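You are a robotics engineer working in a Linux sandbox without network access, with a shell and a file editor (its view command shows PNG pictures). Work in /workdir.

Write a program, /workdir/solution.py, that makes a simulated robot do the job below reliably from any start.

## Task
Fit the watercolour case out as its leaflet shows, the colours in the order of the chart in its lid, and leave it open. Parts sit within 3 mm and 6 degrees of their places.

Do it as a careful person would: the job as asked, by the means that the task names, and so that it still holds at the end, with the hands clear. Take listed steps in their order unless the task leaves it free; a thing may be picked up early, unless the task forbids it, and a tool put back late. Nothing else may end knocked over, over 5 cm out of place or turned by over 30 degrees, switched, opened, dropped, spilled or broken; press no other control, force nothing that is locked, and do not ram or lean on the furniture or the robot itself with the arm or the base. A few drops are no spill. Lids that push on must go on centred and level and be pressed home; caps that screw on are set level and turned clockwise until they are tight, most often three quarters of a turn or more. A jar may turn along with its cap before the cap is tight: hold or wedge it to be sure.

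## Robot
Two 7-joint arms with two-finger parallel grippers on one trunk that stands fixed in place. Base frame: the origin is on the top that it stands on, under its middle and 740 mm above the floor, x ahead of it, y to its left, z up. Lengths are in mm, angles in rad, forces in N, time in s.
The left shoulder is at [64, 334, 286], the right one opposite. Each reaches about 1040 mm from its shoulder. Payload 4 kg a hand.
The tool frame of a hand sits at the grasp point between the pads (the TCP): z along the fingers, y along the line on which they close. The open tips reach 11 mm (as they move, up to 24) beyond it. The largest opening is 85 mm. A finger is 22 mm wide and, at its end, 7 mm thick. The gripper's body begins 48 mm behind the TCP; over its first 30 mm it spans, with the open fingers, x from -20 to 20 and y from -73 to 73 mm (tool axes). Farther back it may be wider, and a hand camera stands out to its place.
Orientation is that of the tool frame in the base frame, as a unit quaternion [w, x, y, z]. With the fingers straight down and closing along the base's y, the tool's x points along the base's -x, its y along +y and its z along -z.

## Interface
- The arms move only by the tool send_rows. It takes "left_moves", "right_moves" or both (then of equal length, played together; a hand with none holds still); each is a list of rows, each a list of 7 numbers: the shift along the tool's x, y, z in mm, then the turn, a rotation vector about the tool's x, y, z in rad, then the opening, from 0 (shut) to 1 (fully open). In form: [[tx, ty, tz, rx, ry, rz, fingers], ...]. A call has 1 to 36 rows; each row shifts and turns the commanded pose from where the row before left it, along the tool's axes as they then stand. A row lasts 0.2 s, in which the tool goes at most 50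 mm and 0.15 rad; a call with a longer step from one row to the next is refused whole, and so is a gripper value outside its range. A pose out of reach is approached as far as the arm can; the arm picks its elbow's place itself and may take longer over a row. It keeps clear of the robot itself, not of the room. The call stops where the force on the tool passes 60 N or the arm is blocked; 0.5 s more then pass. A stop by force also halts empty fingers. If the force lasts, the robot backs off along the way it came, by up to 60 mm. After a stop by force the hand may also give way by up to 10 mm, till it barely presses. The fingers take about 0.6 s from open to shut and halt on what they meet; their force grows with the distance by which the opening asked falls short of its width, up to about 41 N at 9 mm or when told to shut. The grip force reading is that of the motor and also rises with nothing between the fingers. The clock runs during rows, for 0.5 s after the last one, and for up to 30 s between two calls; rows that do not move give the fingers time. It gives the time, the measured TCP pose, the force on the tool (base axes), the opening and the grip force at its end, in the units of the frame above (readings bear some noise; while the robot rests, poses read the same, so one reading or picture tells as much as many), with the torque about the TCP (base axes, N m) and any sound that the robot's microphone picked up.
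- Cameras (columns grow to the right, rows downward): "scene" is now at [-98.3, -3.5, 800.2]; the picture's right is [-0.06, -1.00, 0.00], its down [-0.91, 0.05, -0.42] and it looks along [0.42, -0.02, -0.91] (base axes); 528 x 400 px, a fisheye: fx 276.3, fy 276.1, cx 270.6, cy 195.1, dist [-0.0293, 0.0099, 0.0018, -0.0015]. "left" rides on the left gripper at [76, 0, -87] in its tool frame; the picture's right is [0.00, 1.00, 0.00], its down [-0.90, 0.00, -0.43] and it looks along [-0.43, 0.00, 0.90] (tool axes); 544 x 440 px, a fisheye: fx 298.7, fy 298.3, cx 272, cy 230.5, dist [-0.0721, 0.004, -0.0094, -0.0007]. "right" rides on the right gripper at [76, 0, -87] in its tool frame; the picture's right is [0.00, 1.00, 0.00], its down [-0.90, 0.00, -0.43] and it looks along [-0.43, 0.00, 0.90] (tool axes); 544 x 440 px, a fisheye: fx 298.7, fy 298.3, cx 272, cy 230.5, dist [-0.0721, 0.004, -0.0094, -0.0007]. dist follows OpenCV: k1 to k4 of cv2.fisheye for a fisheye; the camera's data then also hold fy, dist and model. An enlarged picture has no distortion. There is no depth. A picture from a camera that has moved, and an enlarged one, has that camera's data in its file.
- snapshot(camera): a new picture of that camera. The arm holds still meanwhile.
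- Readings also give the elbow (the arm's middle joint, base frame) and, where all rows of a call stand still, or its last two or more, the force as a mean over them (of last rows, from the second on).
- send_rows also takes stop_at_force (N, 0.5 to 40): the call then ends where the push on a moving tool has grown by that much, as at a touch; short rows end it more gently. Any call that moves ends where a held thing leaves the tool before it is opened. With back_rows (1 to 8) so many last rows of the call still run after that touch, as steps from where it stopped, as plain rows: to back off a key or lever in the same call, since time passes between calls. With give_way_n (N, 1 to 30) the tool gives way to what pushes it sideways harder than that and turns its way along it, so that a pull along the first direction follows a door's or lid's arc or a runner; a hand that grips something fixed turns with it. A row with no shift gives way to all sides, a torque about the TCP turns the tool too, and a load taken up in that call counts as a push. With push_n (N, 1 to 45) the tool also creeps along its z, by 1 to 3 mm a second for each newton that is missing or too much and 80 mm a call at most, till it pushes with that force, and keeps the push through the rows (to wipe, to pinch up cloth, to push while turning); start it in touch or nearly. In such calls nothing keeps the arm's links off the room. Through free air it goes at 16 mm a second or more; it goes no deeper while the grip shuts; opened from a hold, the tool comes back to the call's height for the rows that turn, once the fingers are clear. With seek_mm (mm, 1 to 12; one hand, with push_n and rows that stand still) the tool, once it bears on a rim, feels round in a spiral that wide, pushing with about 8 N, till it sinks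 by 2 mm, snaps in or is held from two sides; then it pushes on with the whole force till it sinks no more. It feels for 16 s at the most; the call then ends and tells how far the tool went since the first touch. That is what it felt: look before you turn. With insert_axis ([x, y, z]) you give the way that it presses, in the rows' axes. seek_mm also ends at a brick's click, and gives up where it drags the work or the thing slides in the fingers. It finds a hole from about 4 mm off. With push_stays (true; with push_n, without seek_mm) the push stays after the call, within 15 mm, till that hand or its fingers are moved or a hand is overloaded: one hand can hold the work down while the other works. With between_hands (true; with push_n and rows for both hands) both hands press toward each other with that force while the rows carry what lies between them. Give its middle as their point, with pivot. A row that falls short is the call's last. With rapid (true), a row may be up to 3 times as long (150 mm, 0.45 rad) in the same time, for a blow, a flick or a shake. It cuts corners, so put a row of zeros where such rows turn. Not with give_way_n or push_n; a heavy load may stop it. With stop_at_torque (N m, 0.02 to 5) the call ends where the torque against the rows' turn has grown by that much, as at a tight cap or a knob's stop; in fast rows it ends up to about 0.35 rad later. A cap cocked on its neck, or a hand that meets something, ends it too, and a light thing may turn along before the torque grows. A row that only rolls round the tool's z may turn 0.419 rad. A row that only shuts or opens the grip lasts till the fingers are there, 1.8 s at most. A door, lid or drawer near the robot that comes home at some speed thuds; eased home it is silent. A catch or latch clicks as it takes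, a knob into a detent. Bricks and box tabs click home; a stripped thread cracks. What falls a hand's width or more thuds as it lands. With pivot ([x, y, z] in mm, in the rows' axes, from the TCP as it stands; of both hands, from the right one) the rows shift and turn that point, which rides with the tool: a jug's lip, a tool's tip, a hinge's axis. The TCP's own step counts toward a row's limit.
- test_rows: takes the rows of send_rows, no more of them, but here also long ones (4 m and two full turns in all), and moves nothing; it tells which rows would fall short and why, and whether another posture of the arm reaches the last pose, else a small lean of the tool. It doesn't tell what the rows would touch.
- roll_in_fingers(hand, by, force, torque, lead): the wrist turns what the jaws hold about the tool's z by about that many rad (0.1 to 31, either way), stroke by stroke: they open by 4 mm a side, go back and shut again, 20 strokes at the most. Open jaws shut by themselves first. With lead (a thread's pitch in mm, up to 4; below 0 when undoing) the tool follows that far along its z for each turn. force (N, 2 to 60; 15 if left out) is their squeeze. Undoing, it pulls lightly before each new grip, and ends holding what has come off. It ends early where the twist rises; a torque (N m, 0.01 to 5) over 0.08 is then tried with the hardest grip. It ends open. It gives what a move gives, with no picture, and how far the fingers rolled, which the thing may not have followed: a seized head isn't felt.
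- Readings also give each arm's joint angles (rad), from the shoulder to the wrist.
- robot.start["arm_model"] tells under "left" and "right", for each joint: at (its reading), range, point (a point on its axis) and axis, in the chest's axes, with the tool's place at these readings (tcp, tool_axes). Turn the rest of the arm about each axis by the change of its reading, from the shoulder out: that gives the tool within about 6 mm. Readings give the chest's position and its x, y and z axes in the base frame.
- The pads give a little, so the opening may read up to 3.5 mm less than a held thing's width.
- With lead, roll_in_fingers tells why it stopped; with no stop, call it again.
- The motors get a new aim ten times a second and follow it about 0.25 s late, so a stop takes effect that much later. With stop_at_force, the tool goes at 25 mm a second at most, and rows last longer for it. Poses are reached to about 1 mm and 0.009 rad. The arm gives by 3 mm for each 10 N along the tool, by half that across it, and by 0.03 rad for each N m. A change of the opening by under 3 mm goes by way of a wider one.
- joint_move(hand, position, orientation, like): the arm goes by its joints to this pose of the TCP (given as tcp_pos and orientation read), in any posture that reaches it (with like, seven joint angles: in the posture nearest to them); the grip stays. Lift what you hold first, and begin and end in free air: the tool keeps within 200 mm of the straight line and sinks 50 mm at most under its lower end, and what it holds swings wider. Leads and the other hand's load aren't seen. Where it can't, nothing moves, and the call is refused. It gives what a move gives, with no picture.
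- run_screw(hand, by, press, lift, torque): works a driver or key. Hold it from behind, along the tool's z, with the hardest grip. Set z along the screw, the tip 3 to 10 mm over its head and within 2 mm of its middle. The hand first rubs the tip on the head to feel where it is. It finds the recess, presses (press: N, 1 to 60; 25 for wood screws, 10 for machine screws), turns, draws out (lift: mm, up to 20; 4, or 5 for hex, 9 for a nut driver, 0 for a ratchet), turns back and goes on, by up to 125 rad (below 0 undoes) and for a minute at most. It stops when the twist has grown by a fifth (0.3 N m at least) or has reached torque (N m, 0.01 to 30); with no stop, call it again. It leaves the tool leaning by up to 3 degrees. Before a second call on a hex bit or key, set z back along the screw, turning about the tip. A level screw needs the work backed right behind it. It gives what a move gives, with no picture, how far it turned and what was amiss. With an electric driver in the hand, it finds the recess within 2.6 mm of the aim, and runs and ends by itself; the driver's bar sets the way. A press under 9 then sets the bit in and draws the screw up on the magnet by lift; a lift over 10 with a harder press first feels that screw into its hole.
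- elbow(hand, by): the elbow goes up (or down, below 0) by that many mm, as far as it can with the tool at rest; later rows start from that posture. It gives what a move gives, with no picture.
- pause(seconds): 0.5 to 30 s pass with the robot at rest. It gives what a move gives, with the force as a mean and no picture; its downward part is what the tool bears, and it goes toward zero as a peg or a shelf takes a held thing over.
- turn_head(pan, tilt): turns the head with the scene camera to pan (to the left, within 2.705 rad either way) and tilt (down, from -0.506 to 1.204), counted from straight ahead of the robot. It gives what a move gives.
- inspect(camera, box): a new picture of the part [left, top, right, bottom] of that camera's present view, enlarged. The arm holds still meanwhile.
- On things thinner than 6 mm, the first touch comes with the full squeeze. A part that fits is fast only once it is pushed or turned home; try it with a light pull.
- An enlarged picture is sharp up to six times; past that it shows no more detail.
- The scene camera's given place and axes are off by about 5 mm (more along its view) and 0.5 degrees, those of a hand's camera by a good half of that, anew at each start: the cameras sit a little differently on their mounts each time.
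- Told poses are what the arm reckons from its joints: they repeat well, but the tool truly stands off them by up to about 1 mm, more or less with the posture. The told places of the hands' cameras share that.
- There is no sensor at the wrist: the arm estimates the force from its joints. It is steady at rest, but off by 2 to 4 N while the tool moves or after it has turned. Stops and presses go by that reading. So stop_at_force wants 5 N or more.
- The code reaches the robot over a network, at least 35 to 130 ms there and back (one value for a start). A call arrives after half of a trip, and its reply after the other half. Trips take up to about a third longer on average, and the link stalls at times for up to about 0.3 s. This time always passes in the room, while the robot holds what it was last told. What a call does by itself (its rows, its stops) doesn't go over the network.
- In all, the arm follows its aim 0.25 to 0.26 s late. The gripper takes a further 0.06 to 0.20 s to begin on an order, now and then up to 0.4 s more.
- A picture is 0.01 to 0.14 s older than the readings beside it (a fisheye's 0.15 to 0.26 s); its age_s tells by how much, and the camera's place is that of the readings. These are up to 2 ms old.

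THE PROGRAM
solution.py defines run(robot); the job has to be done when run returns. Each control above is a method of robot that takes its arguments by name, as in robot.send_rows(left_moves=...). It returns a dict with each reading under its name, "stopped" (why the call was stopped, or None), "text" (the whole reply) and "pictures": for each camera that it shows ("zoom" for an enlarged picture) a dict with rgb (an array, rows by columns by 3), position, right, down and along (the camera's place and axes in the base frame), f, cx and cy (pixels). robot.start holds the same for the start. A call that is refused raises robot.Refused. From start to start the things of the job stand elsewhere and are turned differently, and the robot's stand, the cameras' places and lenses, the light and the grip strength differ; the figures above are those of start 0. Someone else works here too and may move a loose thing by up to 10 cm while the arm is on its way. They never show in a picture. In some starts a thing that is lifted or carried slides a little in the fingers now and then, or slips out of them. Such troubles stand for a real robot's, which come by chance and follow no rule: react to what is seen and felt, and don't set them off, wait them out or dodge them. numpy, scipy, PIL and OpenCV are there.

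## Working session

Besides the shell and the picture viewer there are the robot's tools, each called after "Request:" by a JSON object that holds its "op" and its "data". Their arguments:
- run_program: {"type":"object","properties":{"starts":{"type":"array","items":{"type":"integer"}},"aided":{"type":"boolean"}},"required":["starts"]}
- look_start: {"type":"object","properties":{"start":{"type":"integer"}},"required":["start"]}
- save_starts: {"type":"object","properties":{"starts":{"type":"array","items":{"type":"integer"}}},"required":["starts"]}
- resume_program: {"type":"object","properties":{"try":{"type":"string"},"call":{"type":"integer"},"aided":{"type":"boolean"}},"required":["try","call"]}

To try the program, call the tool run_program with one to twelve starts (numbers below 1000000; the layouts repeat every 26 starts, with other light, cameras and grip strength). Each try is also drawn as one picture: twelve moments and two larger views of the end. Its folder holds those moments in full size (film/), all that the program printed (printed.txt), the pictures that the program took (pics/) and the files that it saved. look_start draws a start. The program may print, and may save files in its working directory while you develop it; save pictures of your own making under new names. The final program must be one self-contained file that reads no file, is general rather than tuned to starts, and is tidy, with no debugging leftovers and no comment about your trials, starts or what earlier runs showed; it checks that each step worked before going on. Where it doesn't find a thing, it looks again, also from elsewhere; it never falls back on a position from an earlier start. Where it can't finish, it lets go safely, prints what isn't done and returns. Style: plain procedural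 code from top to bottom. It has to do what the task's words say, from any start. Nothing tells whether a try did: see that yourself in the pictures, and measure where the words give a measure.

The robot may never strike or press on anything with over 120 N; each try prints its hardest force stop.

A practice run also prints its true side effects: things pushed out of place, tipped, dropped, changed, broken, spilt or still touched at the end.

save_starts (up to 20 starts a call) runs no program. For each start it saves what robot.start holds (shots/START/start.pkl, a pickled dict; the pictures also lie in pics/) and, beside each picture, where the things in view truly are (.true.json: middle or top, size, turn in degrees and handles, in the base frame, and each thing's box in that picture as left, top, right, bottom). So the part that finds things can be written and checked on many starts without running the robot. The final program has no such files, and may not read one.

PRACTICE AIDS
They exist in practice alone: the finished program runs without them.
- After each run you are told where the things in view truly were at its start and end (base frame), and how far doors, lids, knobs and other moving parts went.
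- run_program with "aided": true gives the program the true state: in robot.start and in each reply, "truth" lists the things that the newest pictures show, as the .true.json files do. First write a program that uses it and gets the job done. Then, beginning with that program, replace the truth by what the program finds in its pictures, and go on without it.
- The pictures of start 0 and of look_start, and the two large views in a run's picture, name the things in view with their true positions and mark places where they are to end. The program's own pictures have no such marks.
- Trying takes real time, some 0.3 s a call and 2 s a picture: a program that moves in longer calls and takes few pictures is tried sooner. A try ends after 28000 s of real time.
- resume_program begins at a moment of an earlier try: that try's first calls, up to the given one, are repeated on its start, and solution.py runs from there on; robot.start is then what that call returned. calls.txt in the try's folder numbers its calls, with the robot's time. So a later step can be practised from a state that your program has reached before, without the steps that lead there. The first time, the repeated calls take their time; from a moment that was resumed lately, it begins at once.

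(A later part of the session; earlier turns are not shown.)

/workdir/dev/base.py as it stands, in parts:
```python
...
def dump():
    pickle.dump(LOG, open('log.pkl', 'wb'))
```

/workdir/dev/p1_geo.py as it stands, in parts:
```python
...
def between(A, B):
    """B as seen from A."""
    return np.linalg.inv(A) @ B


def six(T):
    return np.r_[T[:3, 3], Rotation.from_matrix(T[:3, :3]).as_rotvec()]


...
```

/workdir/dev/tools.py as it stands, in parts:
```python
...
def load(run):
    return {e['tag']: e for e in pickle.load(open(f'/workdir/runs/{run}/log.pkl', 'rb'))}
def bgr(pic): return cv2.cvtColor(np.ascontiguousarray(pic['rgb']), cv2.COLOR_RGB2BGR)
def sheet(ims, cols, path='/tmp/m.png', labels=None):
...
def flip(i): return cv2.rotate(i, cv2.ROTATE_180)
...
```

```bash
cd /workdir; cat dev/p4_job.py; cat dev/tail_log.py; cat dev/tail_gap.py
```

```text
# ---------------------------------------------------------------- the steps of the leaflet
def leaflet_steps():
    """Each step has its part's place in the case's frame, and where the part was last seen."""
    def step(name, kind, place, **more):
        return SimpleNamespace(name=name, kind=kind, place=place, seen=None, done=False, **more)
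    rails = [step(name, "rail", flat_pose(*xy, HEIGHT["rail"] - POCKET_DEPTH))
             for name, xy in zip(("the rail by the hinge", "the front rail"), RAIL_POCKETS)]
    blocks = [step(f"colour {4 * row + i + 1} of the chart", "block",
                   shifted(rail.place, (0, y, HEIGHT["block"] - POCKET_DEPTH)), rail=rail, swatch=4 * row + i)
              for row, rail in enumerate(rails) for i, y in enumerate(PAN_POCKETS)]
    cups = [step("the " + kind, kind, flat_pose(*CUP_POCKETS[kind], HEIGHT[kind] - POCKET_DEPTH, yaw))
            for kind, yaw in (("dipper", 0.0), ("well", np.pi / 2))]
    return rails + blocks + cups + [step("the brush", "brush", flat_pose(*BRUSH_PLACE, np.pi / 2))]


def views_from_above(arm, job, attempt):
    """Three views side by side over the work; each attempt takes them from somewhere else."""
    middle = np.array([SHOULDER[0] + 270, SHOULDER[1] + 25]) if job.case is None else job.case[:2, 3] + [15, 0]
    middle += [(0, 0), (70, -70), (30, 70), (140, 0)][attempt % 4]
    views = []
    for side in (-190, 0, 190):
        spot = hand_pose((middle[0], middle[1] + side, 240))
        if job.case is None:
            move(arm, [spot], FULL_OPENING)
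        else:
            travel(arm, job.case, spot, FULL_OPENING)
        views.append(close_view(arm, around(flat_pose(middle[0] + 15, middle[1] + side, PLAN_HEIGHT), 170, 150)))
    return views


def look_at_chart(arm, job):
    for distance, height, lean in ((95, 260, 0.55), (130, 230, 0.7), (70, 280, 0.45)):
        travel(arm, job.case, hand_pose(apply(job.case, (distance, 0, 0)) * (X + Y) + height * Z, yaw_of(job.case), lean))
        chart = read_chart(close_view(arm, apply(chart_pose(job.case), [(x, y, 0) for x in (0, 150) for y in (-120, 120)])), job.case)
        if chart is not None:
            return chart
    return None


def survey(arm, job, attempt):
    """Finds the case, reads the chart if that is still to do, and finds the part for each open step."""
    views = views_from_above(arm, job, attempt)
    case = case_in(views)
    if case is None:
        return
    job.case = case
    if job.swatches is None:
        chart = look_at_chart(arm, job)
        if chart is None:
            return
        job.balance = chart[1].mean() / chart[1]
        job.swatches, job.paper = chart[0] * job.balance, chart[1].mean()
    placed = [(step.kind, job.case @ step.place) for step in job.steps if step.done]
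    things = [t for t in things_in([behind(view, [lid_box(case)]) for view in views], job.balance)
              if all(kind != t.kind or gap_to(kind, T, t.pose[:3, 3])[0] > -8 for kind, T in placed)]
    for kind in PART_KINDS:
        steps = [step for step in job.steps if step.kind == kind and not step.done]
        found = [t for t in things if t.kind == kind]
        cost = np.zeros((len(steps), len(found))) + [15 * (0.85 - t.score) for t in found]
        if kind == "block" and cost.size:
            cost += colour_gaps(job.swatches[[step.swatch for step in steps]], [t.colour for t in found])
        for step in steps:
            step.seen = None
        for i, j in zip(*linear_sum_assignment(np.minimum(cost, 5.0))):
            steps[i].seen = found[j].pose if cost[i, j] < 5.0 else None


# ---------------------------------------------------------------- picking a part up
def room_at_lid(case, tool, width):
    lid, half = lid_box(case)
    boxes = hand_boxes(tool, width) + [(tool @ pose((0, 0, -150)), np.array([40, 40, 50])),
                                       (tool @ pose((70, 0, -95)), np.array([28, 25, 22]))]
    grid = np.stack(np.meshgrid(*[np.linspace(-1, 1, 7)] * 3), -1).reshape(-1, 3)
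    points = np.concatenate([apply(between(lid, box), grid * size) for box, size in boxes])
    return (np.abs(points) - half).max(1).min()


def room_for_fingers(job, step, tool):
    width = GRIPS[step.kind][2]
    tips = apply(tool, [(x, side * (width / 2 + y), tip_reach(width))
                        for x in (-11, 0, 11) for side in (-1, 1) for y in (0, 6.6)])
    others = [("case", job.case)] + [(s.kind, job.case @ s.place if s.done else s.seen)
                                     for s in job.steps if s is not step and (s.done or s.seen is not None)]
    return min([gap_to(kind, T, tips).min() for kind, T in others if T[2, 3] > tips[:, 2].min() - 1], default=50)


def choose_grip(job, step):
    """The part's pose and the tool's pose in it that leave the most room, here and in the case."""
    width, depth, opening, _ = GRIPS[step.kind]
    target = job.case @ step.place
    turns = np.arange(0, 2 * np.pi, np.pi if SYMMETRY[step.kind] else np.pi / 12)
    options = []
    for turn, lean in ((turn, lean) for turn in turns for lean in (0.07, 0.1, 0.15, 0.25, -0.07, -0.2)):
        own, hands = (0.0, turn) if step.kind == "brush" else (turn, 0.0)
        part = step.seen @ pose(turn=own * Z)
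        grip = hand_pose((0, 0, 6 * abs(lean) - depth), hands, lean) @ pose(-Z * tip_reach(width))
        tools = part @ grip, target @ grip
        wrist = min(np.linalg.norm(apply(tool, -WRIST_LENGTH * Z) - SHOULDER) for tool in tools)
        worth = (min(room_for_fingers(job, step, tools[0]), 4)
                 + min(*(room_at_lid(job.case, tool, opening) for tool in tools), 8)
                 + 2 * min(wrist - WRIST_FROM_SHOULDER, 0) - 30 * max(abs(camera_side(tools[0])) - 2.6, 0)
                 - 0.3 * abs(camera_side(tools[0]) - camera_side(tools[1])) - 5 * abs(lean - 0.07))
        options.append((worth, part, grip))
    return max(options, key=lambda option: option[0])[1:]


def has_its_colour(job, step, view, T):
    """Whether this block's paint, measured against its white rim, is most like its own swatch."""
    paint = apply(T, [(x, y, 0) for x in np.linspace(-15, 15, 7) for y in np.linspace(-8, 8, 5)])
    rim = apply(T, np.array(rectangle((0, 0, 0), 19.4, 12.4, "top", step=3))[:, 0])
    white = np.percentile(colours_at(view, rim).mean(1), 70)
    colour = np.median(colours_at(view, paint), axis=0) * job.balance * job.paper / white
    gaps = colour_gaps(colour, job.swatches)[0]
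    return gaps[step.swatch] < gaps.min() + 1.0


def sight_part(arm, job, step, rough):
    """The pose of a part that was seen about here, from close by; None if it isn't there."""
    half_x, half_y = HALF[step.kind]
    view = close_view(arm, around(rough, half_x + 16, half_y + 16))
    turn = 4 / max(half_x, half_y) if SYMMETRY[step.kind] else 0.0
    T, share = fit([view], [marks_of(step.kind, rough, view)], rough, (7, 7, 3, 0, 0, turn),
                   (5, 5, 1.5, 0.004, 0.004, max(turn, 1e-3)))
    if share < 0.6 or (step.kind == "block" and not has_its_colour(job, step, view, T)):
        return None
    return T


def carrying_height(job, kind, tool, part):
    """This pose of the tool, raised so that the part's underside clears all that is in the case."""
    return shifted(tool, Z * max(10.0, job.case[2, 3] + 26 + HEIGHT[kind] - part[2, 3]))


def holds(arm, step):
    return -4.5 < width_of(arm) - GRIPS[step.kind][0] < 1.5


def pick(arm, job, step):
    """Lifts the step's part. Gives its pose in the tool's frame, or None with an empty hand."""
    width, depth, opening, _ = GRIPS[step.kind]
    rough, grip = choose_grip(job, step)
    travel(arm, job.case, carrying_height(job, step.kind, rough @ grip, rough), opening)
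    part = sight_part(arm, job, step, rough)
    if part is None:
        return None
    step.seen, tool = part, part @ grip
    above, near = carrying_height(job, step.kind, tool, part), shifted(tool, Z * (depth + 7))
    move(arm, [above, near], pace=15.0)
    settle(arm, near, Z * tip_reach(width))
    if lower(arm, tool[2, 3], 4.0) < tool[2, 3] + 2:
        move(arm, [], max(width - 10, 0))
        held = between(tool_pose(arm), part)
        if holds(arm, step):
            rise(arm, above[2, 3])
        if holds(arm, step):
            return held
    move(arm, [], opening)
    rise(arm, above[2, 3])
    return None


# ---------------------------------------------------------------- setting a part in its place
def view_of_place(arm, job, step):
    return close_view(arm, around(job.case @ step.place, 80, 80))


def sight_place(job, step, view):
    """The pose in which this view shows the step's place; None if the case isn't where it was."""
    done = [s for s in job.steps if s.done and s is not step]
    rails = [s for s in done if s.kind == "rail"]
    posts = [(job.case @ pose((0, y, 6)), np.array([11.0, 5.0, 6.5])) for y in BRUSH_RESTS]
    view = behind(view, posts + [part_box(s.kind, job.case @ s.place) for s in done if s.kind != "rail"])
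    empty = [name for name, s in zip((0, 1, "dipper", "well"), [s for s in job.steps if s.kind in ("rail", "dipper", "well")])
             if not s.done]
    views = [behind(view, [part_box("rail", job.case @ s.place, 0.2) for s in rails])] + [view] * len(rails)
    models = [case_marks(empty)] + [marks_at(s.place, rail_marks(False)) for s in rails]
    case, share = fit(views, models, job.case, (5, 5, 1.5, 0, 0, 0.02), (3, 3, 1, 0.003, 0.003, 0.02))
    if share < 0.5:
        return None
    job.case = flat_pose(*(case @ step.place)[:3, 3], yaw_of(case)) @ pose(-step.place[:3, 3])
    if step.kind != "block":
        return job.case @ step.place
    rail, _ = fit([view], [rail_marks(False)], job.case @ step.rail.place, (0.5, 0.5, 0, 0, 0, 0),
                  (0.5, 0.5, 0.1, 0.002, 0.002, 0.005))
    return levelled(rail @ between(step.rail.place, step.place))


def sight_held(step, view, held):
    """The part's pose in the tool's frame as this view shows it; None if it doesn't show."""
    expected = view["tool"] @ held
    marks = marks_of(step.kind, expected, view)
    part, share = fit([view], [marks], expected, (5, 1, 4, 0, 0.2, 0),
                      (2, 0.5, 1, 0.01, 0.03, 0.03 if SYMMETRY[step.kind] else 1e-3))
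    return between(view["tool"], part) if share > 0.55 else None


def let_go(arm, job, step):
    """Opens the fingers and raises them clear of all that is in the case."""
    opening = GRIPS[step.kind][3]
    move(arm, [], opening)
    rise(arm, max(height_of(arm) + 12, job.case[2, 3] + 36 + tip_reach(opening)))


def put_back(arm, job, step, held):
    """Sets the held part down where it was picked up."""
    tool = step.seen @ np.linalg.inv(held)
    travel(arm, job.case, carrying_height(job, step.kind, tool, step.seen))
    lower(arm, tool[2, 3] - 3, 3.0)
    let_go(arm, job, step)


def set_in(arm, job, step, held):
    """Carries the held part to its place and lowers it in. Ends with an empty hand."""
    target = job.case @ step.place
    travel(arm, job.case, carrying_height(job, step.kind, target @ np.linalg.inv(held), target))
    for _ in range(4):
        if not holds(arm, step):
            return False
        view = view_of_place(arm, job, step)
        now_held = sight_held(step, view, held)
        if now_held is None:
            break
        held = now_held
        target = sight_place(job, step, behind(view, [part_box(step.kind, view["tool"] @ held)]))
        if target is None:
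            break
        seat = target @ np.linalg.inv(held)
        above = carrying_height(job, step.kind, seat, target)
        at_rim = shifted(seat, Z * (2 + (9.0 if step.kind == "brush" else POCKET_DEPTH)))
        move(arm, [above], pace=15.0)
        if lower(arm, at_rim[2, 3], 5.0) < at_rim[2, 3] + 2:
            settle(arm, at_rim, apply(held, -HEIGHT[step.kind] * Z))
            if lower(arm, seat[2, 3] - 2, 1.5) > seat[2, 3] + 2.5 and holds(arm, step):
                feel_in(arm)
        if holds(arm, step) and height_of(arm) < seat[2, 3] + 2.5:
            let_go(arm, job, step)
            return True
        rise(arm, above[2, 3])
    if holds(arm, step):
        put_back(arm, job, step, held)
    return False


def sits_in_place(arm, job, step):
    """Looks from just above the step's place whether its part lies there, level and fully down."""
    view = view_of_place(arm, job, step)
    target = sight_place(job, step, behind(view, [part_box(step.kind, job.case @ step.place)]))
    if target is None:
        return False
    marks = marks_of(step.kind, target, view)
    marks = marks[marks[:, 3, 2] > 0.1] if step.kind != "rail" else rail_marks(False)
    part, share = fit([view], [marks], target, (3, 3, 3, 0, 0, 0), (2, 2, 2, 0.03, 0.03, 0.05 if SYMMETRY[step.kind] else 1e-3))
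    off = six(between(target, part))
    return share > 0.55 and np.abs(off[:3]).max() < 2.5 and np.abs(off[3:]).max() < 0.08


def run(robot):
    arm = SimpleNamespace(robot=robot, reading=robot.start, opening=1.0, mount=NOMINAL_MOUNT)
    job = SimpleNamespace(steps=leaflet_steps(), case=None, swatches=None)
    clear_left_hand(robot)
    face_the_robot(arm, hand_pose((SHOULDER[0] + 270, SHOULDER[1] - 165, 240)))
    calibrate_camera(arm)
    for step in job.steps:
        for attempt in range(5):
            if step.seen is None:
                survey(arm, job, attempt // 2)
            held = pick(arm, job, step) if step.seen is not None else None
            if held is not None and set_in(arm, job, step, held):
                step.done = sits_in_place(arm, job, step)
            if step.done:
                break
            step.seen = None
        if not step.done:
            break
    travel(arm, job.case, hand_pose((330, -330, 240)), FULL_OPENING)
    print("Not done:", [step.name for step in job.steps if not step.done])


# ---- dev logging
import pickle, time, sys, traceback
np.set_printoptions(suppress=True, linewidth=200, precision=2)
_LOG = []
_out = open('trace.txt', 'w')
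def _say(*a):
    print(*a, file=_out, flush=True)
def _wrap(name, show):
    f = globals()[name]
    def g(*a, **k):
        r = f(*a, **k)
        try: show(r, *a, **k)
        except Exception: _say(traceback.format_exc())
        return r
    globals()[name] = g
def _s6(T): 
    return None if T is None else np.r_[T[:3, 3], six(levelled(T))[5] * 57.3, tilt_of(T) * 57.3].round(2)
def _fit(r, views, models, expected, span, sigma):
    who = sys._getframe(2).f_code.co_name
    _LOG.append(dict(who=who, views=views, models=models, expected=expected, span=span, sigma=sigma, T=r[0], share=r[1]))
    d = six(between(expected, r[0])); d[3:] *= 57.3
    _say(f'   fit#{len(_LOG) - 1} {who} share {r[1]:.2f} d', d)
_wrap('fit', _fit)
_calls = [0]
def _move(r, arm, goals, width=None, pace=40.0, rest=1, **o):
    t = arm.reading.get('text', '')
    snd = [l for l in t.splitlines() if 'sound' in l.lower() or 'heard' in l.lower()]
    if r or o or snd or not goals:
        _say('   move', sys._getframe(2).f_code.co_name, 't', arm.reading['clock'], 'stopped', r and r[:70], 'guard' if o else '', 'tcp', np.array(arm.reading['right_tcp_pos']), 'F', np.array(arm.reading['right_force']), 'w', width_of(arm), snd)
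_wrap('move', _move)
_wrap('settle', lambda r, arm, goal, point: _say('   settle', apply(goal, point) - apply(tool_pose(arm), point), round(six(between(tool_pose(arm), goal))[5], 4), 'F', np.array(arm.reading['right_force'])))
_wrap('survey', lambda r, arm, job, n: _say('SURVEY', n, _s6(job.case), [None if s.seen is None else s.seen[:3, 3].round().astype(int).tolist() for s in job.steps if not s.done]))
_wrap('views_from_above', lambda r, *a: _LOG.append(dict(who='above', views=r)))
_wrap('choose_grip', lambda r, job, step: _say(step.name, 'grip yaw', round(camera_side(r[0] @ r[1]) * 57.3), 'lean', round(-np.arcsin(r[1][2, 0]), 2)))
_wrap('sight_part', lambda r, *a: _say('  part', _s6(r)))
_wrap('sight_place', lambda r, *a: _say('  place', _s6(r)))
_wrap('pick', lambda r, arm, job, step: r is None and print('pick failed', step.name, arm.reading['clock']))
_wrap('set_in', lambda r, arm, job, step, held: (_say('  set_in', r), r or print('set_in failed', step.name, arm.reading['clock'])))
_wrap('sits_in_place', lambda r, arm, job, step: (_say('  sits', r), r or print('check failed', step.name, arm.reading['clock'])))
_wrap('feel_in', lambda r, arm: _say('   FEEL', [l for l in arm.reading['text'].splitlines() if not l.startswith(('left_','right_','clock','chest','head'))]))
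_wrap('lower', lambda r, arm, h, pace: _say('   lowered to', round(h, 1), 'short by', round(r - h, 1)))
_run = run
def run(robot):
    try:
        _run(robot)
    finally:
        pickle.dump(_LOG, open('log.pkl', 'wb'))

def run(robot):
    np.set_printoptions(suppress=True, precision=2)
    arm = SimpleNamespace(robot=robot, reading=robot.start, opening=1.0, mount=NOMINAL_MOUNT)
    job = SimpleNamespace(steps=leaflet_steps(), case=None, swatches=None)
    clear_left_hand(robot)
    face_the_robot(arm, hand_pose((SHOULDER[0] + 270, SHOULDER[1] - 165, 240)))
    calibrate_camera(arm)
    survey(arm, job, 0)
    a, b = job.steps[2], job.steps[7]
    rough, grip = choose_grip(job, b)
    travel(arm, job.case, carrying_height(job, 'block', rough @ grip, rough), 32)
    B = sight_part(arm, job, b, rough)
    held = pick(arm, job, a)
    A = B @ pose((0, 34.5, 0)); tool = A @ np.linalg.inv(held)
    move(arm, [carrying_height(job, 'block', tool, A)])
    move(arm, [shifted(tool, 17 * Z)]); settle(arm, shifted(tool, 17 * Z), 25 * Z)
    lower(arm, tool[2, 3] + 0.3, 3)
    S = {'B': B}
    def gap():
        v = close_view(arm, around(S['B'] @ pose((0, 17, 0)), 40, 44))
        S['B'] = fit([v], [block_marks()], S['B'] @ pose((0, -3, 0)), (3, 6, 0, 0, 0, .12), (2, 4, .3, .003, .003, .1))[0]
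        return float(six(between(tool_pose(arm), S['B']))[1].round(2))
    def rows(*spec):
        arm.reading = robot.send_rows(right_moves=[[0, 0, -dz, 0, 0, 0, w / 85] for dz, w in spec])
    tests = [[(0, 30)], [(0, 22), (0, 27.5)], [(0.5, 27.5)], [(0.3, 16), (0.3, 27.5), (0.3, 27.5)], [(0, 29.7)], [(0, 30)], 'stage', [(0, 28), (0, 28), (0,28)],
             [(0, 16), (0, 20), (0, 24), (0, 28)], [(0, 30)], [(0, 30.5)], [(0, 29.3)]]
    for t in tests:
        for k in range(3):
            g = gap()
            if abs(g - 34.6) < 0.5 and abs(height_of(arm) - tool[2, 3] - 0.3) < 0.7: break
            goal = S['B'] @ pose((0, 34.6, 0)) @ np.linalg.inv(held); goal[2, 3] = tool[2, 3] + 0.3
            move(arm, [goal], pace=3)
        g = gap(); w0 = width_of(arm); c = arm.reading['clock']
        if t == 'stage':
            rows((0, 22)); rows((0, 27))
        else:
            rows(*t)
        c = arm.reading['clock'] - c; now = width_of(arm)
        move(arm, [], 16)
        print(t, 'w', w0, '->', now, 'took', round(c, 1), 'gap', g, '->', gap())
    let_go(arm, job, a)
```

```bash
cd /workdir; ls runs/015_start0 runs/015_start0/film; cat dev/show.py; cat dev/G.py; ls shots; df -h /workdir | tail -1; du -sh runs
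```

```text
runs/015_start0:
calls.txt
film
film.png
log.pkl
pics
printed.txt
solution.py
trace.txt

runs/015_start0/film:
00_0s.png
01_25s.png
02_51s.png
03_82s.png
04_99s.png
05_126s.png
06_160s.png
07_198s.png
08_236s.png
09_281s.png
10_348s.png
11_396s.png
"""show.py RUN fit#... : overlays of logged fits -> /tmp/m.png"""
import sys; sys.path.insert(0,'/workdir/dev')
from tools import *
import G
L=pickle.load(open(f'/workdir/runs/{sys.argv[1]}/log.pkl','rb'))
ims=[];lab=[]
for a in sys.argv[2:]:
    raw=a.endswith('r'); ids=[int(x) for x in a.rstrip('r').split('+')]
    e=L[ids[0]]
    if e['who']=='above':
        for v in e['views']: ims.append(flip(bgr(v))); lab.append(a)
        continue
    im=bgr(e['views'][0]).copy()
    for k,col in zip(ids,((0,255,0),(255,255,0),(255,0,255))):
        e=L[k]
        if not raw:
            for v,m in zip(e['views'],e['models']): overlay(G,v,m,e['T'],im,col)
    ims.append(flip(im)); lab.append(f"{a} {e['who']} {e['share']:.2f}")
sheet(ims,min(3,len(ims)),labels=lab)
import glob
for _f in sorted(glob.glob('/workdir/dev/p[0-9]_*.py')): exec(compile(open(_f).read(), _f, 'exec'))
0
1
10
11
12
13
14
15
16
17
18
19
2
20
21
22
23
24
25
26
27
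3
4
5
6
7
8
9
/dev/vda        252G  1.9G   80G   3% /
437M	runs
```

View /workdir/start0/pics/000_scene.png

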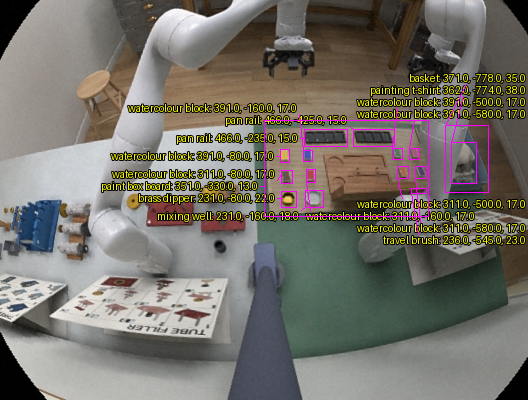

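```bash
cd /workdir; cat runs/017_start0/printed.txt | cut -c1-200; echo; cat runs/018_start0/printed.txt | cut -c1-200; tail -45 runs/018_start0/calls.txt | cut -c1-220
```

```text
before (np.float64(34.63), np.float64(0.04), np.float64(-5.6))
30 1.2 29.7 (np.float64(35.88), np.float64(0.03), np.float64(-5.9))
29.3 1.4 29.7 (np.float64(38.87), np.float64(0.03), np.float64(-6.0))
28.5 1.4 28.8 (np.float64(37.08), np.float64(0.03), np.float64(-5.9))
27.5 1.5 27.6 (np.float64(37.1), np.float64(0.04), np.float64(-6.0))
31 1.3 30.9 (np.float64(37.12), np.float64(0.04), np.float64(-5.9))
32 1.6 31.5 (np.float64(40.29), np.float64(0.04), np.float64(-6.0))
34 2.1 33.6 (np.float64(37.06), np.float64(0.05), np.float64(-5.9))

[(0, 30)] w 26.1 -> 29.7 took 1.3 gap 34.55 -> 35.04
[(0, 22), (0, 27.5)] w 26.1 -> 27.9 took 1.5 gap 35.09 -> 40.35
[(0.5, 27.5)] w 26.1 -> 27.6 took 1.6 gap 34.27 -> 34.48
[(0.3, 16), (0.3, 27.5), (0.3, 27.5)] w 26.1 -> 27.9 took 1.8 gap 34.5 -> 36.77
[(0, 29.7)] w 26.1 -> 29.7 took 1.3 gap 35.08 -> 40.91
[(0, 30)] w 26.1 -> 29.7 took 1.2 gap 34.99 -> 35.33
stage w 26.1 -> 27.3 took 2.8 gap 34.28 -> 41.03
[(0, 28), (0, 28), (0, 28)] w 26.1 -> 27.6 took 1.5 gap 34.13 -> 41.37
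[(0, 16), (0, 20), (0, 24), (0, 28)] w 26.1 -> 28.5 took 1.8 gap 35.09 -> 40.91
[(0, 30)] w 26.1 -> 29.7 took 1.3 gap 34.66 -> 35.45
[(0, 30.5)] w 26.1 -> 30.9 took 1.7 gap 34.43 -> 39.73
[(0, 29.3)] w 26.1 -> 29.7 took 1.2 gap 34.55 -> 35.48
78 70.1 s send_rows
79 71.4 s send_rows
80 72.4 s send_rows
81 72.5 s inspect
82 72.6 s inspect
83 74.0 s send_rows
84 74.1 s inspect
85 75.1 s send_rows
86 75.2 s inspect
87 75.3 s inspect
88 76.6 s send_rows
89 77.8 s send_rows
90 77.8 s inspect
91 78.0 s inspect
92 79.4 s send_rows
93 79.5 s inspect
94 79.6 s inspect
95 81.2 s send_rows
96 82.2 s send_rows
97 82.3 s inspect
98 82.4 s inspect
99 83.8 s send_rows
100 83.9 s inspect
101 84.0 s inspect
102 85.1 s send_rows
103 86.2 s send_rows
104 86.3 s inspect
105 86.4 s inspect
106 87.6 s send_rows
107 87.7 s inspect
108 87.8 s inspect
109 89.3 s send_rows
110 90.5 s send_rows
111 90.6 s inspect
112 90.7 s inspect
113 92.0 s send_rows
114 92.1 s inspect
115 93.1 s send_rows
116 93.2 s inspect
117 93.3 s inspect
118 94.3 s send_rows
119 95.3 s send_rows
120 95.4 s inspect
121 96.4 s send_rows
122 98.0 s send_rows
```

```bash
cd /workdir; ls runs/018_start0/pics | tr '\n' ' ' | cut -c1-1500; echo; ls runs/017_start0/pics | tr '\n' ' '| cut -c1-900; echo; cat dev/tools.py; sed -n 25,80p runs/018_start0/calls.txt | tr '\n' ';'
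```

```text
000_left.json 000_left.png 000_right.json 000_right.png 000_scene.json 000_scene.png 004_zoom.json 004_zoom.png 006_zoom.json 006_zoom.png 008_zoom.json 008_zoom.png 010_zoom.json 010_zoom.png 013_zoom.json 013_zoom.png 016_zoom.json 016_zoom.png 018_zoom.json 018_zoom.png 033_zoom.json 033_zoom.png 034_zoom.json 034_zoom.png 038_zoom.json 038_zoom.png 039_zoom.json 039_zoom.png 040_zoom.json 040_zoom.png 043_zoom.json 043_zoom.png 044_zoom.json 044_zoom.png 047_zoom.json 047_zoom.png 048_zoom.json 048_zoom.png 051_zoom.json 051_zoom.png 052_zoom.json 052_zoom.png 054_zoom.json 054_zoom.png 056_zoom.json 056_zoom.png 059_zoom.json 059_zoom.png 062_zoom.json 062_zoom.png 063_zoom.json 063_zoom.png 065_zoom.json 065_zoom.png 068_zoom.json 068_zoom.png 070_zoom.json 070_zoom.png 073_zoom.json 073_zoom.png 074_zoom.json 074_zoom.png 077_zoom.json 077_zoom.png 078_zoom.json 078_zoom.png 081_zoom.json 081_zoom.png 082_zoom.json 082_zoom.png 084_zoom.json 084_zoom.png 086_zoom.json 086_zoom.png 087_zoom.json 087_zoom.png 092_zoom.json 092_zoom.png 093_zoom.json 093_zoom.png 095_zoom.json 095_zoom.png 098_zoom.json 098_zoom.png 099_zoom.json 099_zoom.png 102_zoom.json 102_zoom.png 103_zoom.json 103_zoom.png 105_zoom.json 105_zoom.png 106_zoom.json 106_zoom.png 110_zoom.json 110_zoom.png 111_zoom.json 111_zoom.png 113_zoom.json 113_zoom.png 114_zoom.json 114_zoom.png 118_zoom.json 118_zoom.png 119_zoom.json 119_zoom.png 121_zoom.json 121_zoom.png 122_zoom.json 122_zoom.png 125_zoom.js

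000_left.json 000_left.png 000_right.json 000_right.png 000_scene.json 000_scene.png 004_zoom.json 004_zoom.png 006_zoom.json 006_zoom.png 008_zoom.json 008_zoom.png 010_zoom.json 010_zoom.png 013_zoom.json 013_zoom.png 016_zoom.json 016_zoom.png 018_zoom.json 018_zoom.png 033_zoom.json 033_zoom.png 037_zoom.json 037_zoom.png 040_zoom.json 040_zoom.png 044_zoom.json 044_zoom.png 047_zoom.json 047_zoom.png 051_zoom.json 051_zoom.png 054_zoom.json 054_zoom.png 058_zoom.json 058_zoom.png 

import sys, pickle, numpy as np, cv2
sys.path.insert(0, '/workdir/dev')
from base import project
def load(run):
    return {e['tag']: e for e in pickle.load(open(f'/workdir/runs/{run}/log.pkl', 'rb'))}
def bgr(pic): return cv2.cvtColor(np.ascontiguousarray(pic['rgb']), cv2.COLOR_RGB2BGR)
def sheet(ims, cols, path='/tmp/m.png', labels=None):
    h = max(i.shape[0] for i in ims); w = max(i.shape[1] for i in ims)
    rows = -(-len(ims) // cols)
    out = np.zeros((rows * h, cols * w, 3), np.uint8)
    for k, i in enumerate(ims):
        if i.ndim == 2: i = cv2.cvtColor(i, cv2.COLOR_GRAY2BGR)
        out[k // cols * h:k // cols * h + i.shape[0], k % cols * w:k % cols * w + i.shape[1]] = i
        if labels: cv2.putText(out, str(labels[k]), (k % cols * w + 5, k // cols * h + 18), 0, 0.6, (0, 255, 255), 2)
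    cv2.imwrite(path, out)
def flip(i): return cv2.rotate(i, cv2.ROTATE_180)
from scipy.spatial.transform import Rotation as Rot
def corrected(pic, c):
    C = np.stack([pic['right'], pic['down'], pic['along']], 1)
    q = dict(pic); q['position'] = pic['position'] + C @ c[:3]
    C = C @ Rot.from_rotvec(c[3:]).as_matrix()
    q['right'], q['down'], q['along'] = C.T
    return q
def rays(pic, uv):
    uv = np.atleast_2d(uv).astype(float)
    x = (uv[:, 0] - pic['cx']) / pic['f']; y = (uv[:, 1] - pic['cy']) / pic.get('fy', pic['f'])
    if 'dist' in pic:
        td = np.hypot(x, y) + 1e-9; th = td.copy(); k = pic['dist']
        for _ in range(12): th = td / (1 + k[0]*th**2 + k[1]*th**4 + k[2]*th**6 + k[3]*th**8)
        d = np.stack([x / td * np.sin(th), y / td * np.sin(th), np.cos(th)], 1)
    else:
        d = np.stack([x, y, np.ones_like(x)], 1); d /= np.linalg.norm(d, axis=1)[:, None]
    return d @ np.stack([pic['right'], pic['down'], pic['along']])
def on_plane(pic, uv, z):
    d = rays(pic, uv); return pic['position'] + d * ((z - pic['position'][2]) / d[:, 2])[:, None]
def ortho(pic, x0, x1, y0, y1, z, res):
    xs = np.arange(x0, x1, res); ys = np.arange(y0, y1, res)
    X, Y = np.meshgrid(xs, ys, indexing='ij')
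    uv = project(pic, np.stack([X.ravel(), Y.ravel(), np.full(X.size, z)], 1)).reshape(*X.shape, 2).astype(np.float32)
    return cv2.remap(bgr(pic), uv[..., 0], uv[..., 1], cv2.INTER_LINEAR)
def triangulate(pics, uvs):
    A = np.zeros((3, 3)); b = np.zeros(3)
    for p, uv in zip(pics, uvs):
        d = rays(p, uv)[0]; M = np.eye(3) - np.outer(d, d); A += M; b += M @ p['position']
    return np.linalg.solve(A, b)
def overlay(G, view, marks, T, im=None, col=(0, 255, 0)):
    im = bgr(view).copy() if im is None else im
    mid = G.apply(T, marks[:, 0]); half = marks[:, 1] @ T[:3, :3].T; fac = marks[:, 3] @ T[:3, :3].T
    e = view['pose'][:3, 3] - mid
    ok = ((e * fac).sum(1) > .12 * np.linalg.norm(e, axis=1)) & G.in_sight(view, mid)
    for a, b in zip(G.project(view, mid - half * .6)[ok], G.project(view, mid + half * .6)[ok]):
        cv2.line(im, tuple((a * 16).astype(int)), tuple((b * 16).astype(int)), col, 1, cv2.LINE_AA, 4)
    return im
np.set_printoptions(suppress=True, linewidth=200, precision=3)
25 37.8 s send_rows;26 38.8 s send_rows;27 40.7 s send_rows;28 40.8 s inspect;29 40.9 s inspect;30 42.0 s send_rows;31 43.2 s send_rows;32 43.2 s inspect;33 43.4 s inspect;34 43.5 s inspect;35 44.7 s send_rows;36 45.7 s send_rows;37 45.8 s inspect;38 45.9 s inspect;39 47.1 s send_rows;40 47.2 s inspect;41 47.3 s inspect;42 48.7 s send_rows;43 49.7 s send_rows;44 49.8 s inspect;45 49.9 s inspect;46 50.9 s send_rows;47 51.0 s inspect;48 52.0 s send_rows;49 52.1 s inspect;50 53.1 s send_rows;51 53.2 s inspect;52 54.9 s send_rows;53 56.1 s send_rows;54 56.2 s inspect;55 56.4 s inspect;56 57.6 s send_rows;57 57.7 s inspect;58 58.7 s send_rows;59 58.8 s inspect;60 59.8 s send_rows;61 59.9 s inspect;62 61.1 s send_rows;63 62.3 s send_rows;64 62.4 s inspect;65 62.6 s inspect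;66 64.0 s send_rows;67 64.1 s inspect;68 64.2 s inspect;69 65.2 s send_rows;70 66.2 s send_rows;71 66.3 s inspect;72 66.4 s inspect;73 67.4 s send_rows;74 67.5 s inspect;75 68.6 s send_rows;76 68.6 s inspect;77 68.8 s inspect;78 70.1 s send_rows;79 71.4 s send_rows;80 72.4 s send_rows;
```

```bash
cd /workdir/dev; python3 -c "
from tools import *
ims=[];lab=[]
for run,ids in (('018_start0',['040','043','056','059']),('017_start0',['037','040','044'])):
  for i in ids:
    ims.append(flip(cv2.imread(f'/workdir/runs/{run}/pics/{i}_zoom.png'))); lab.append(run[:3]+' '+i)
ims.append(flip(cv2.imread('/workdir/runs/018_start0/pics/013_zoom.png'))); lab.append('chart')
print([i.shape for i in ims])
sheet([cv2.resize(i,(480,480)) for i in ims],4,labels=lab)"
```

```text
[(544, 544, 3), (544, 544, 3), (544, 544, 3), (544, 544, 3), (544, 544, 3), (544, 544, 3), (544, 544, 3), (544, 544, 3)]
```

View /tmp/m.png

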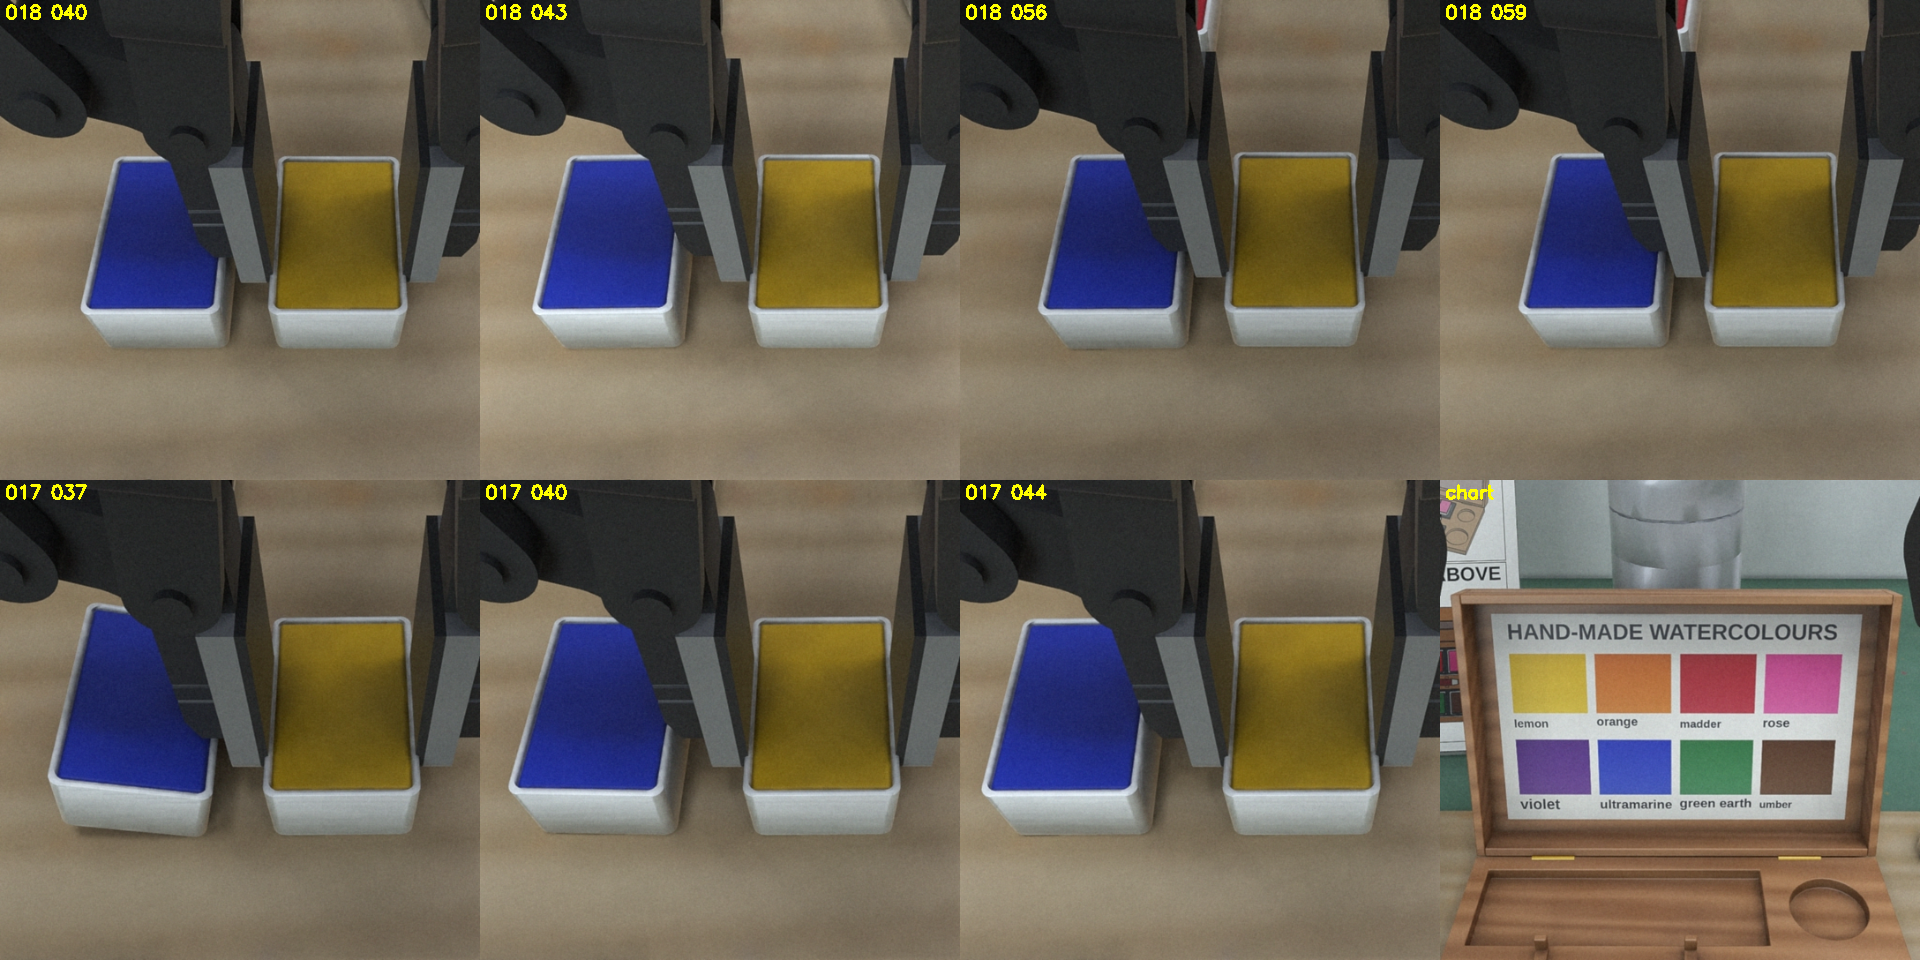

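```bash
cd /workdir; ls shots/0 shots/0/pics; python3 -c "
import json
d=json.load(open('shots/0/pics/000_scene.true.json'))
for t in (d if isinstance(d,list) else d.get('things',d)): print(t)
" | cut -c1-330; ls runs/015_start0/pics | head -20; ls runs/00[3-9]_start0/pics | tr '\n' ' ' | cut -c1-1500
```

```text
shots/0:
pics
start.pkl

shots/0/pics:
000_left.json
000_left.png
000_left.true.json
000_right.json
000_right.png
000_right.true.json
000_scene.json
000_scene.png
000_scene.true.json
{'name': 'pan rail', 'centre': [466.0, -425.0, 15.0], 'size': [150.0, 50.0, 11.0], 'yaw': 90.0, 'tilt': 0, 'foot_top_z': [9.0, 20.0], 'box': [353, 129, 394, 146]}
{'name': 'pan rail', 'centre': [466.0, -235.0, 15.0], 'size': [150.0, 50.0, 11.0], 'yaw': 90.0, 'tilt': 0, 'foot_top_z': [9.0, 20.0], 'box': [304, 129, 347, 146]}
{'name': 'watercolour block', 'centre': [391.0, -80.0, 17.0], 'size': [26.0, 40.0, 15.0], 'yaw': 90.0, 'tilt': 0, 'foot_top_z': [9.0, 24.0], 'box': [280, 149, 289, 162]}
{'name': 'watercolour block', 'centre': [311.0, -500.0, 17.0], 'size': [26.0, 40.0, 15.0], 'yaw': 96.0, 'tilt': 0, 'foot_top_z': [9.0, 24.0], 'box': [397, 166, 408, 178]}
{'name': 'watercolour block', 'centre': [311.0, -160.0, 17.0], 'size': [26.0, 40.0, 15.0], 'yaw': 85.0, 'tilt': 0, 'foot_top_z': [9.0, 24.0], 'box': [306, 169, 315, 182]}
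{'name': 'watercolour block', 'centre': [391.0, -580.0, 17.0], 'size': [26.0, 40.0, 15.0], 'yaw': 88.0, 'tilt': 0, 'foot_top_z': [9.0, 24.0], 'box': [409, 148, 419, 159]}
{'name': 'watercolour block', 'centre': [311.0, -580.0, 17.0], 'size': [26.0, 40.0, 15.0], 'yaw': 97.0, 'tilt': 0, 'foot_top_z': [9.0, 24.0], 'box': [415, 166, 426, 178]}
{'name': 'watercolour block', 'centre': [391.0, -160.0, 17.0], 'size': [26.0, 40.0, 15.0], 'yaw': 86.0, 'tilt': 0, 'foot_top_z': [9.0, 24.0], 'box': [303, 150, 312, 161]}
{'name': 'watercolour block', 'centre': [391.0, -500.0, 17.0], 'size': [26.0, 40.0, 15.0], 'yaw': 86.0, 'tilt': 0, 'foot_top_z': [9.0, 24.0], 'box': [392, 148, 402, 159]}
{'name': 'watercolour block', 'centre': [311.0, -80.0, 17.0], 'size': [26.0, 40.0, 15.0], 'yaw': 97.0, 'tilt': 0, 'foot_top_z': [9.0, 24.0], 'box': [281, 170, 292, 183]}
{'name': 'mixing well', 'centre': [231.0, -160.0, 18.0], 'size': [52.0, 52.0, 18.0], 'yaw': 90.0, 'tilt': 0, 'foot_top_z': [9.0, 27.0], 'box': [305, 190, 323, 207]}
{'name': 'brass dipper', 'centre': [231.0, -80.0, 22.0], 'size': [40.0, 40.0, 26.0], 'yaw': 90.0, 'tilt': 0, 'foot_top_z': [9.0, 35.0], 'box': [281, 191, 296, 207]}
{'name': 'travel brush', 'centre': [236.0, -545.0, 23.0], 'size': [144.0, 12.0, 12.0], 'yaw': 90.0, 'tilt': 5, 'foot_top_z': [17.0, 29.0], 'box': [411, 188, 426, 193]}
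{'name': 'painting t-shirt', 'centre': [362.0, -774.0, 38.0], 'corners': [[476.0, -724.0, 15.0], [420.0, -678.0, 40.0], [264.0, -844.0, 8.0], [308.0, -873.0, 11.0]], 'top_z': 121.0, 'own_corners': [[370.0, -854.0, 6.0], [359.0, -782.0, 5.0], [460.0, -725.0, 5.0], [286.0, -829.0, 5.0]], 'lies_open': 0.2, 'neck': [386.0, -686.0, 1
{'name': 'basket', 'centre': [371.0, -778.0, 35.0], 'size': [280.0, 220.0, 70.0], 'yaw': 0.0, 'tilt': 0, 'foot_top_z': [0.0, 70.0], 'box': [445, 125, 488, 192]}
{'name': 'paint box board', 'centre': [351.0, -330.0, 13.0], 'size': [620.0, 330.0, 25.0], 'yaw': 90.0, 'tilt': 0, 'foot_top_z': [0.0, 25.0], 'box': [264, 120, 428, 216]}
000_left.json
000_left.png
000_right.json
000_right.png
000_scene.json
000_scene.png
004_zoom.json
004_zoom.png
006_zoom.json
006_zoom.png
008_zoom.json
008_zoom.png
010_zoom.json
010_zoom.png
013_zoom.json
013_zoom.png
015_zoom.json
015_zoom.png
028_zoom.json
028_zoom.png
runs/003_start0/pics: 000_left.json 000_left.png 000_right.json 000_right.png 000_scene.json 000_scene.png 004_right.json 004_right.png 007_right.json 007_right.png 008_zoom.json 008_zoom.png 010_right.json 010_right.png 012_right.json 012_right.png 014_scene.json 014_scene.png  runs/005_start0/pics: 000_left.json 000_left.png 000_right.json 000_right.png 000_scene.json 000_scene.png 004_right.json 004_right.png 006_right.json 006_right.png 007_zoom.json 007_zoom.png 009_right.json 009_right.png 012_right.json 012_right.png 014_scene.json 014_scene.png  runs/006_start0/pics: 000_left.json 000_left.png 000_right.json 000_right.png 000_scene.json 000_scene.png 005_right.json 005_right.png 006_zoom.json 006_zoom.png 007_zoom.json 007_zoom.png 008_zoom.json 008_zoom.png 009_zoom.json 009_zoom.png 010_zoom.json 010_zoom.png 011_zoom.json 011_zoom.png 012_zoom.json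 012_zoom.png 013_zoom.json 013_zoom.png  runs/007_start0/pics: 000_left.json 000_left.png 000_right.json 000_right.png 000_scene.json 000_scene.png 004_right.json 004_right.png 021_right.json 021_right.png 022_zoom.json 022_zoom.png 023_zoom.json 023_zoom.png 024_zoom.json 024_zoom.png 025_zoom.json 025_zoom.png 026_zoom.json 026_zoom.png 028_right.json 028_right.png 029_zoom.json 029_zoom.png 030_zoom.json 030_zoom.png 031_zoom.json 031_zoom.png 032_zoom.json 032_zoom.png 033_zoom.json 033_zoom.png 036_right.json 036_right.png 037_zoom.json 037_zoom.png 038_zoom.json 038_zoom.png 039_zoom.json 039_zoom.png 040_zoom.json
```

```bash
cd /workdir/dev; cat > m_lid.py <<'EOF'
from tools import *
import G
L=pickle.load(open('/workdir/runs/015_start0/log.pkl','rb'))
above=[e for e in L if e['who']=='above'][0]['views']
ch=[e for e in L if e['who']=='read_chart'][0]
case=[e for e in L if e['who']=='case_in'][0]['T']
print('case',G.six(case),'chart in case',G.six(G.between(case,ch['T'])), G.between(case,ch['T']))
views=above+ch['views']
ims=[]
for v in views:
    print(v['pose'][:3,3])
    ims.append(cv2.resize(flip(bgr(v)),None,fx=1.7,fy=1.7,interpolation=cv2.INTER_CUBIC))
sheet(ims,2)
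pickle.dump((views,case,ch['T']),open('/tmp/lid.pkl','wb'))
EOF
python3 m_lid.py
```

```text
case [ 317.307 -328.941   21.436    0.001   -0.003    0.001] chart in case [-86.155   0.434  -2.823   1.913  -0.004   2.488] [[ -0.257  -0.004   0.966 -86.155]
 [  0.001  -1.     -0.004   0.434]
 [  0.966   0.      0.257  -2.823]
 [  0.      0.      0.      1.   ]]
[ 404.397 -494.603  328.918]
[ 402.774 -303.162  330.011]
[ 405.675 -115.43   328.969]
[ 521.819 -328.331  298.729]
```

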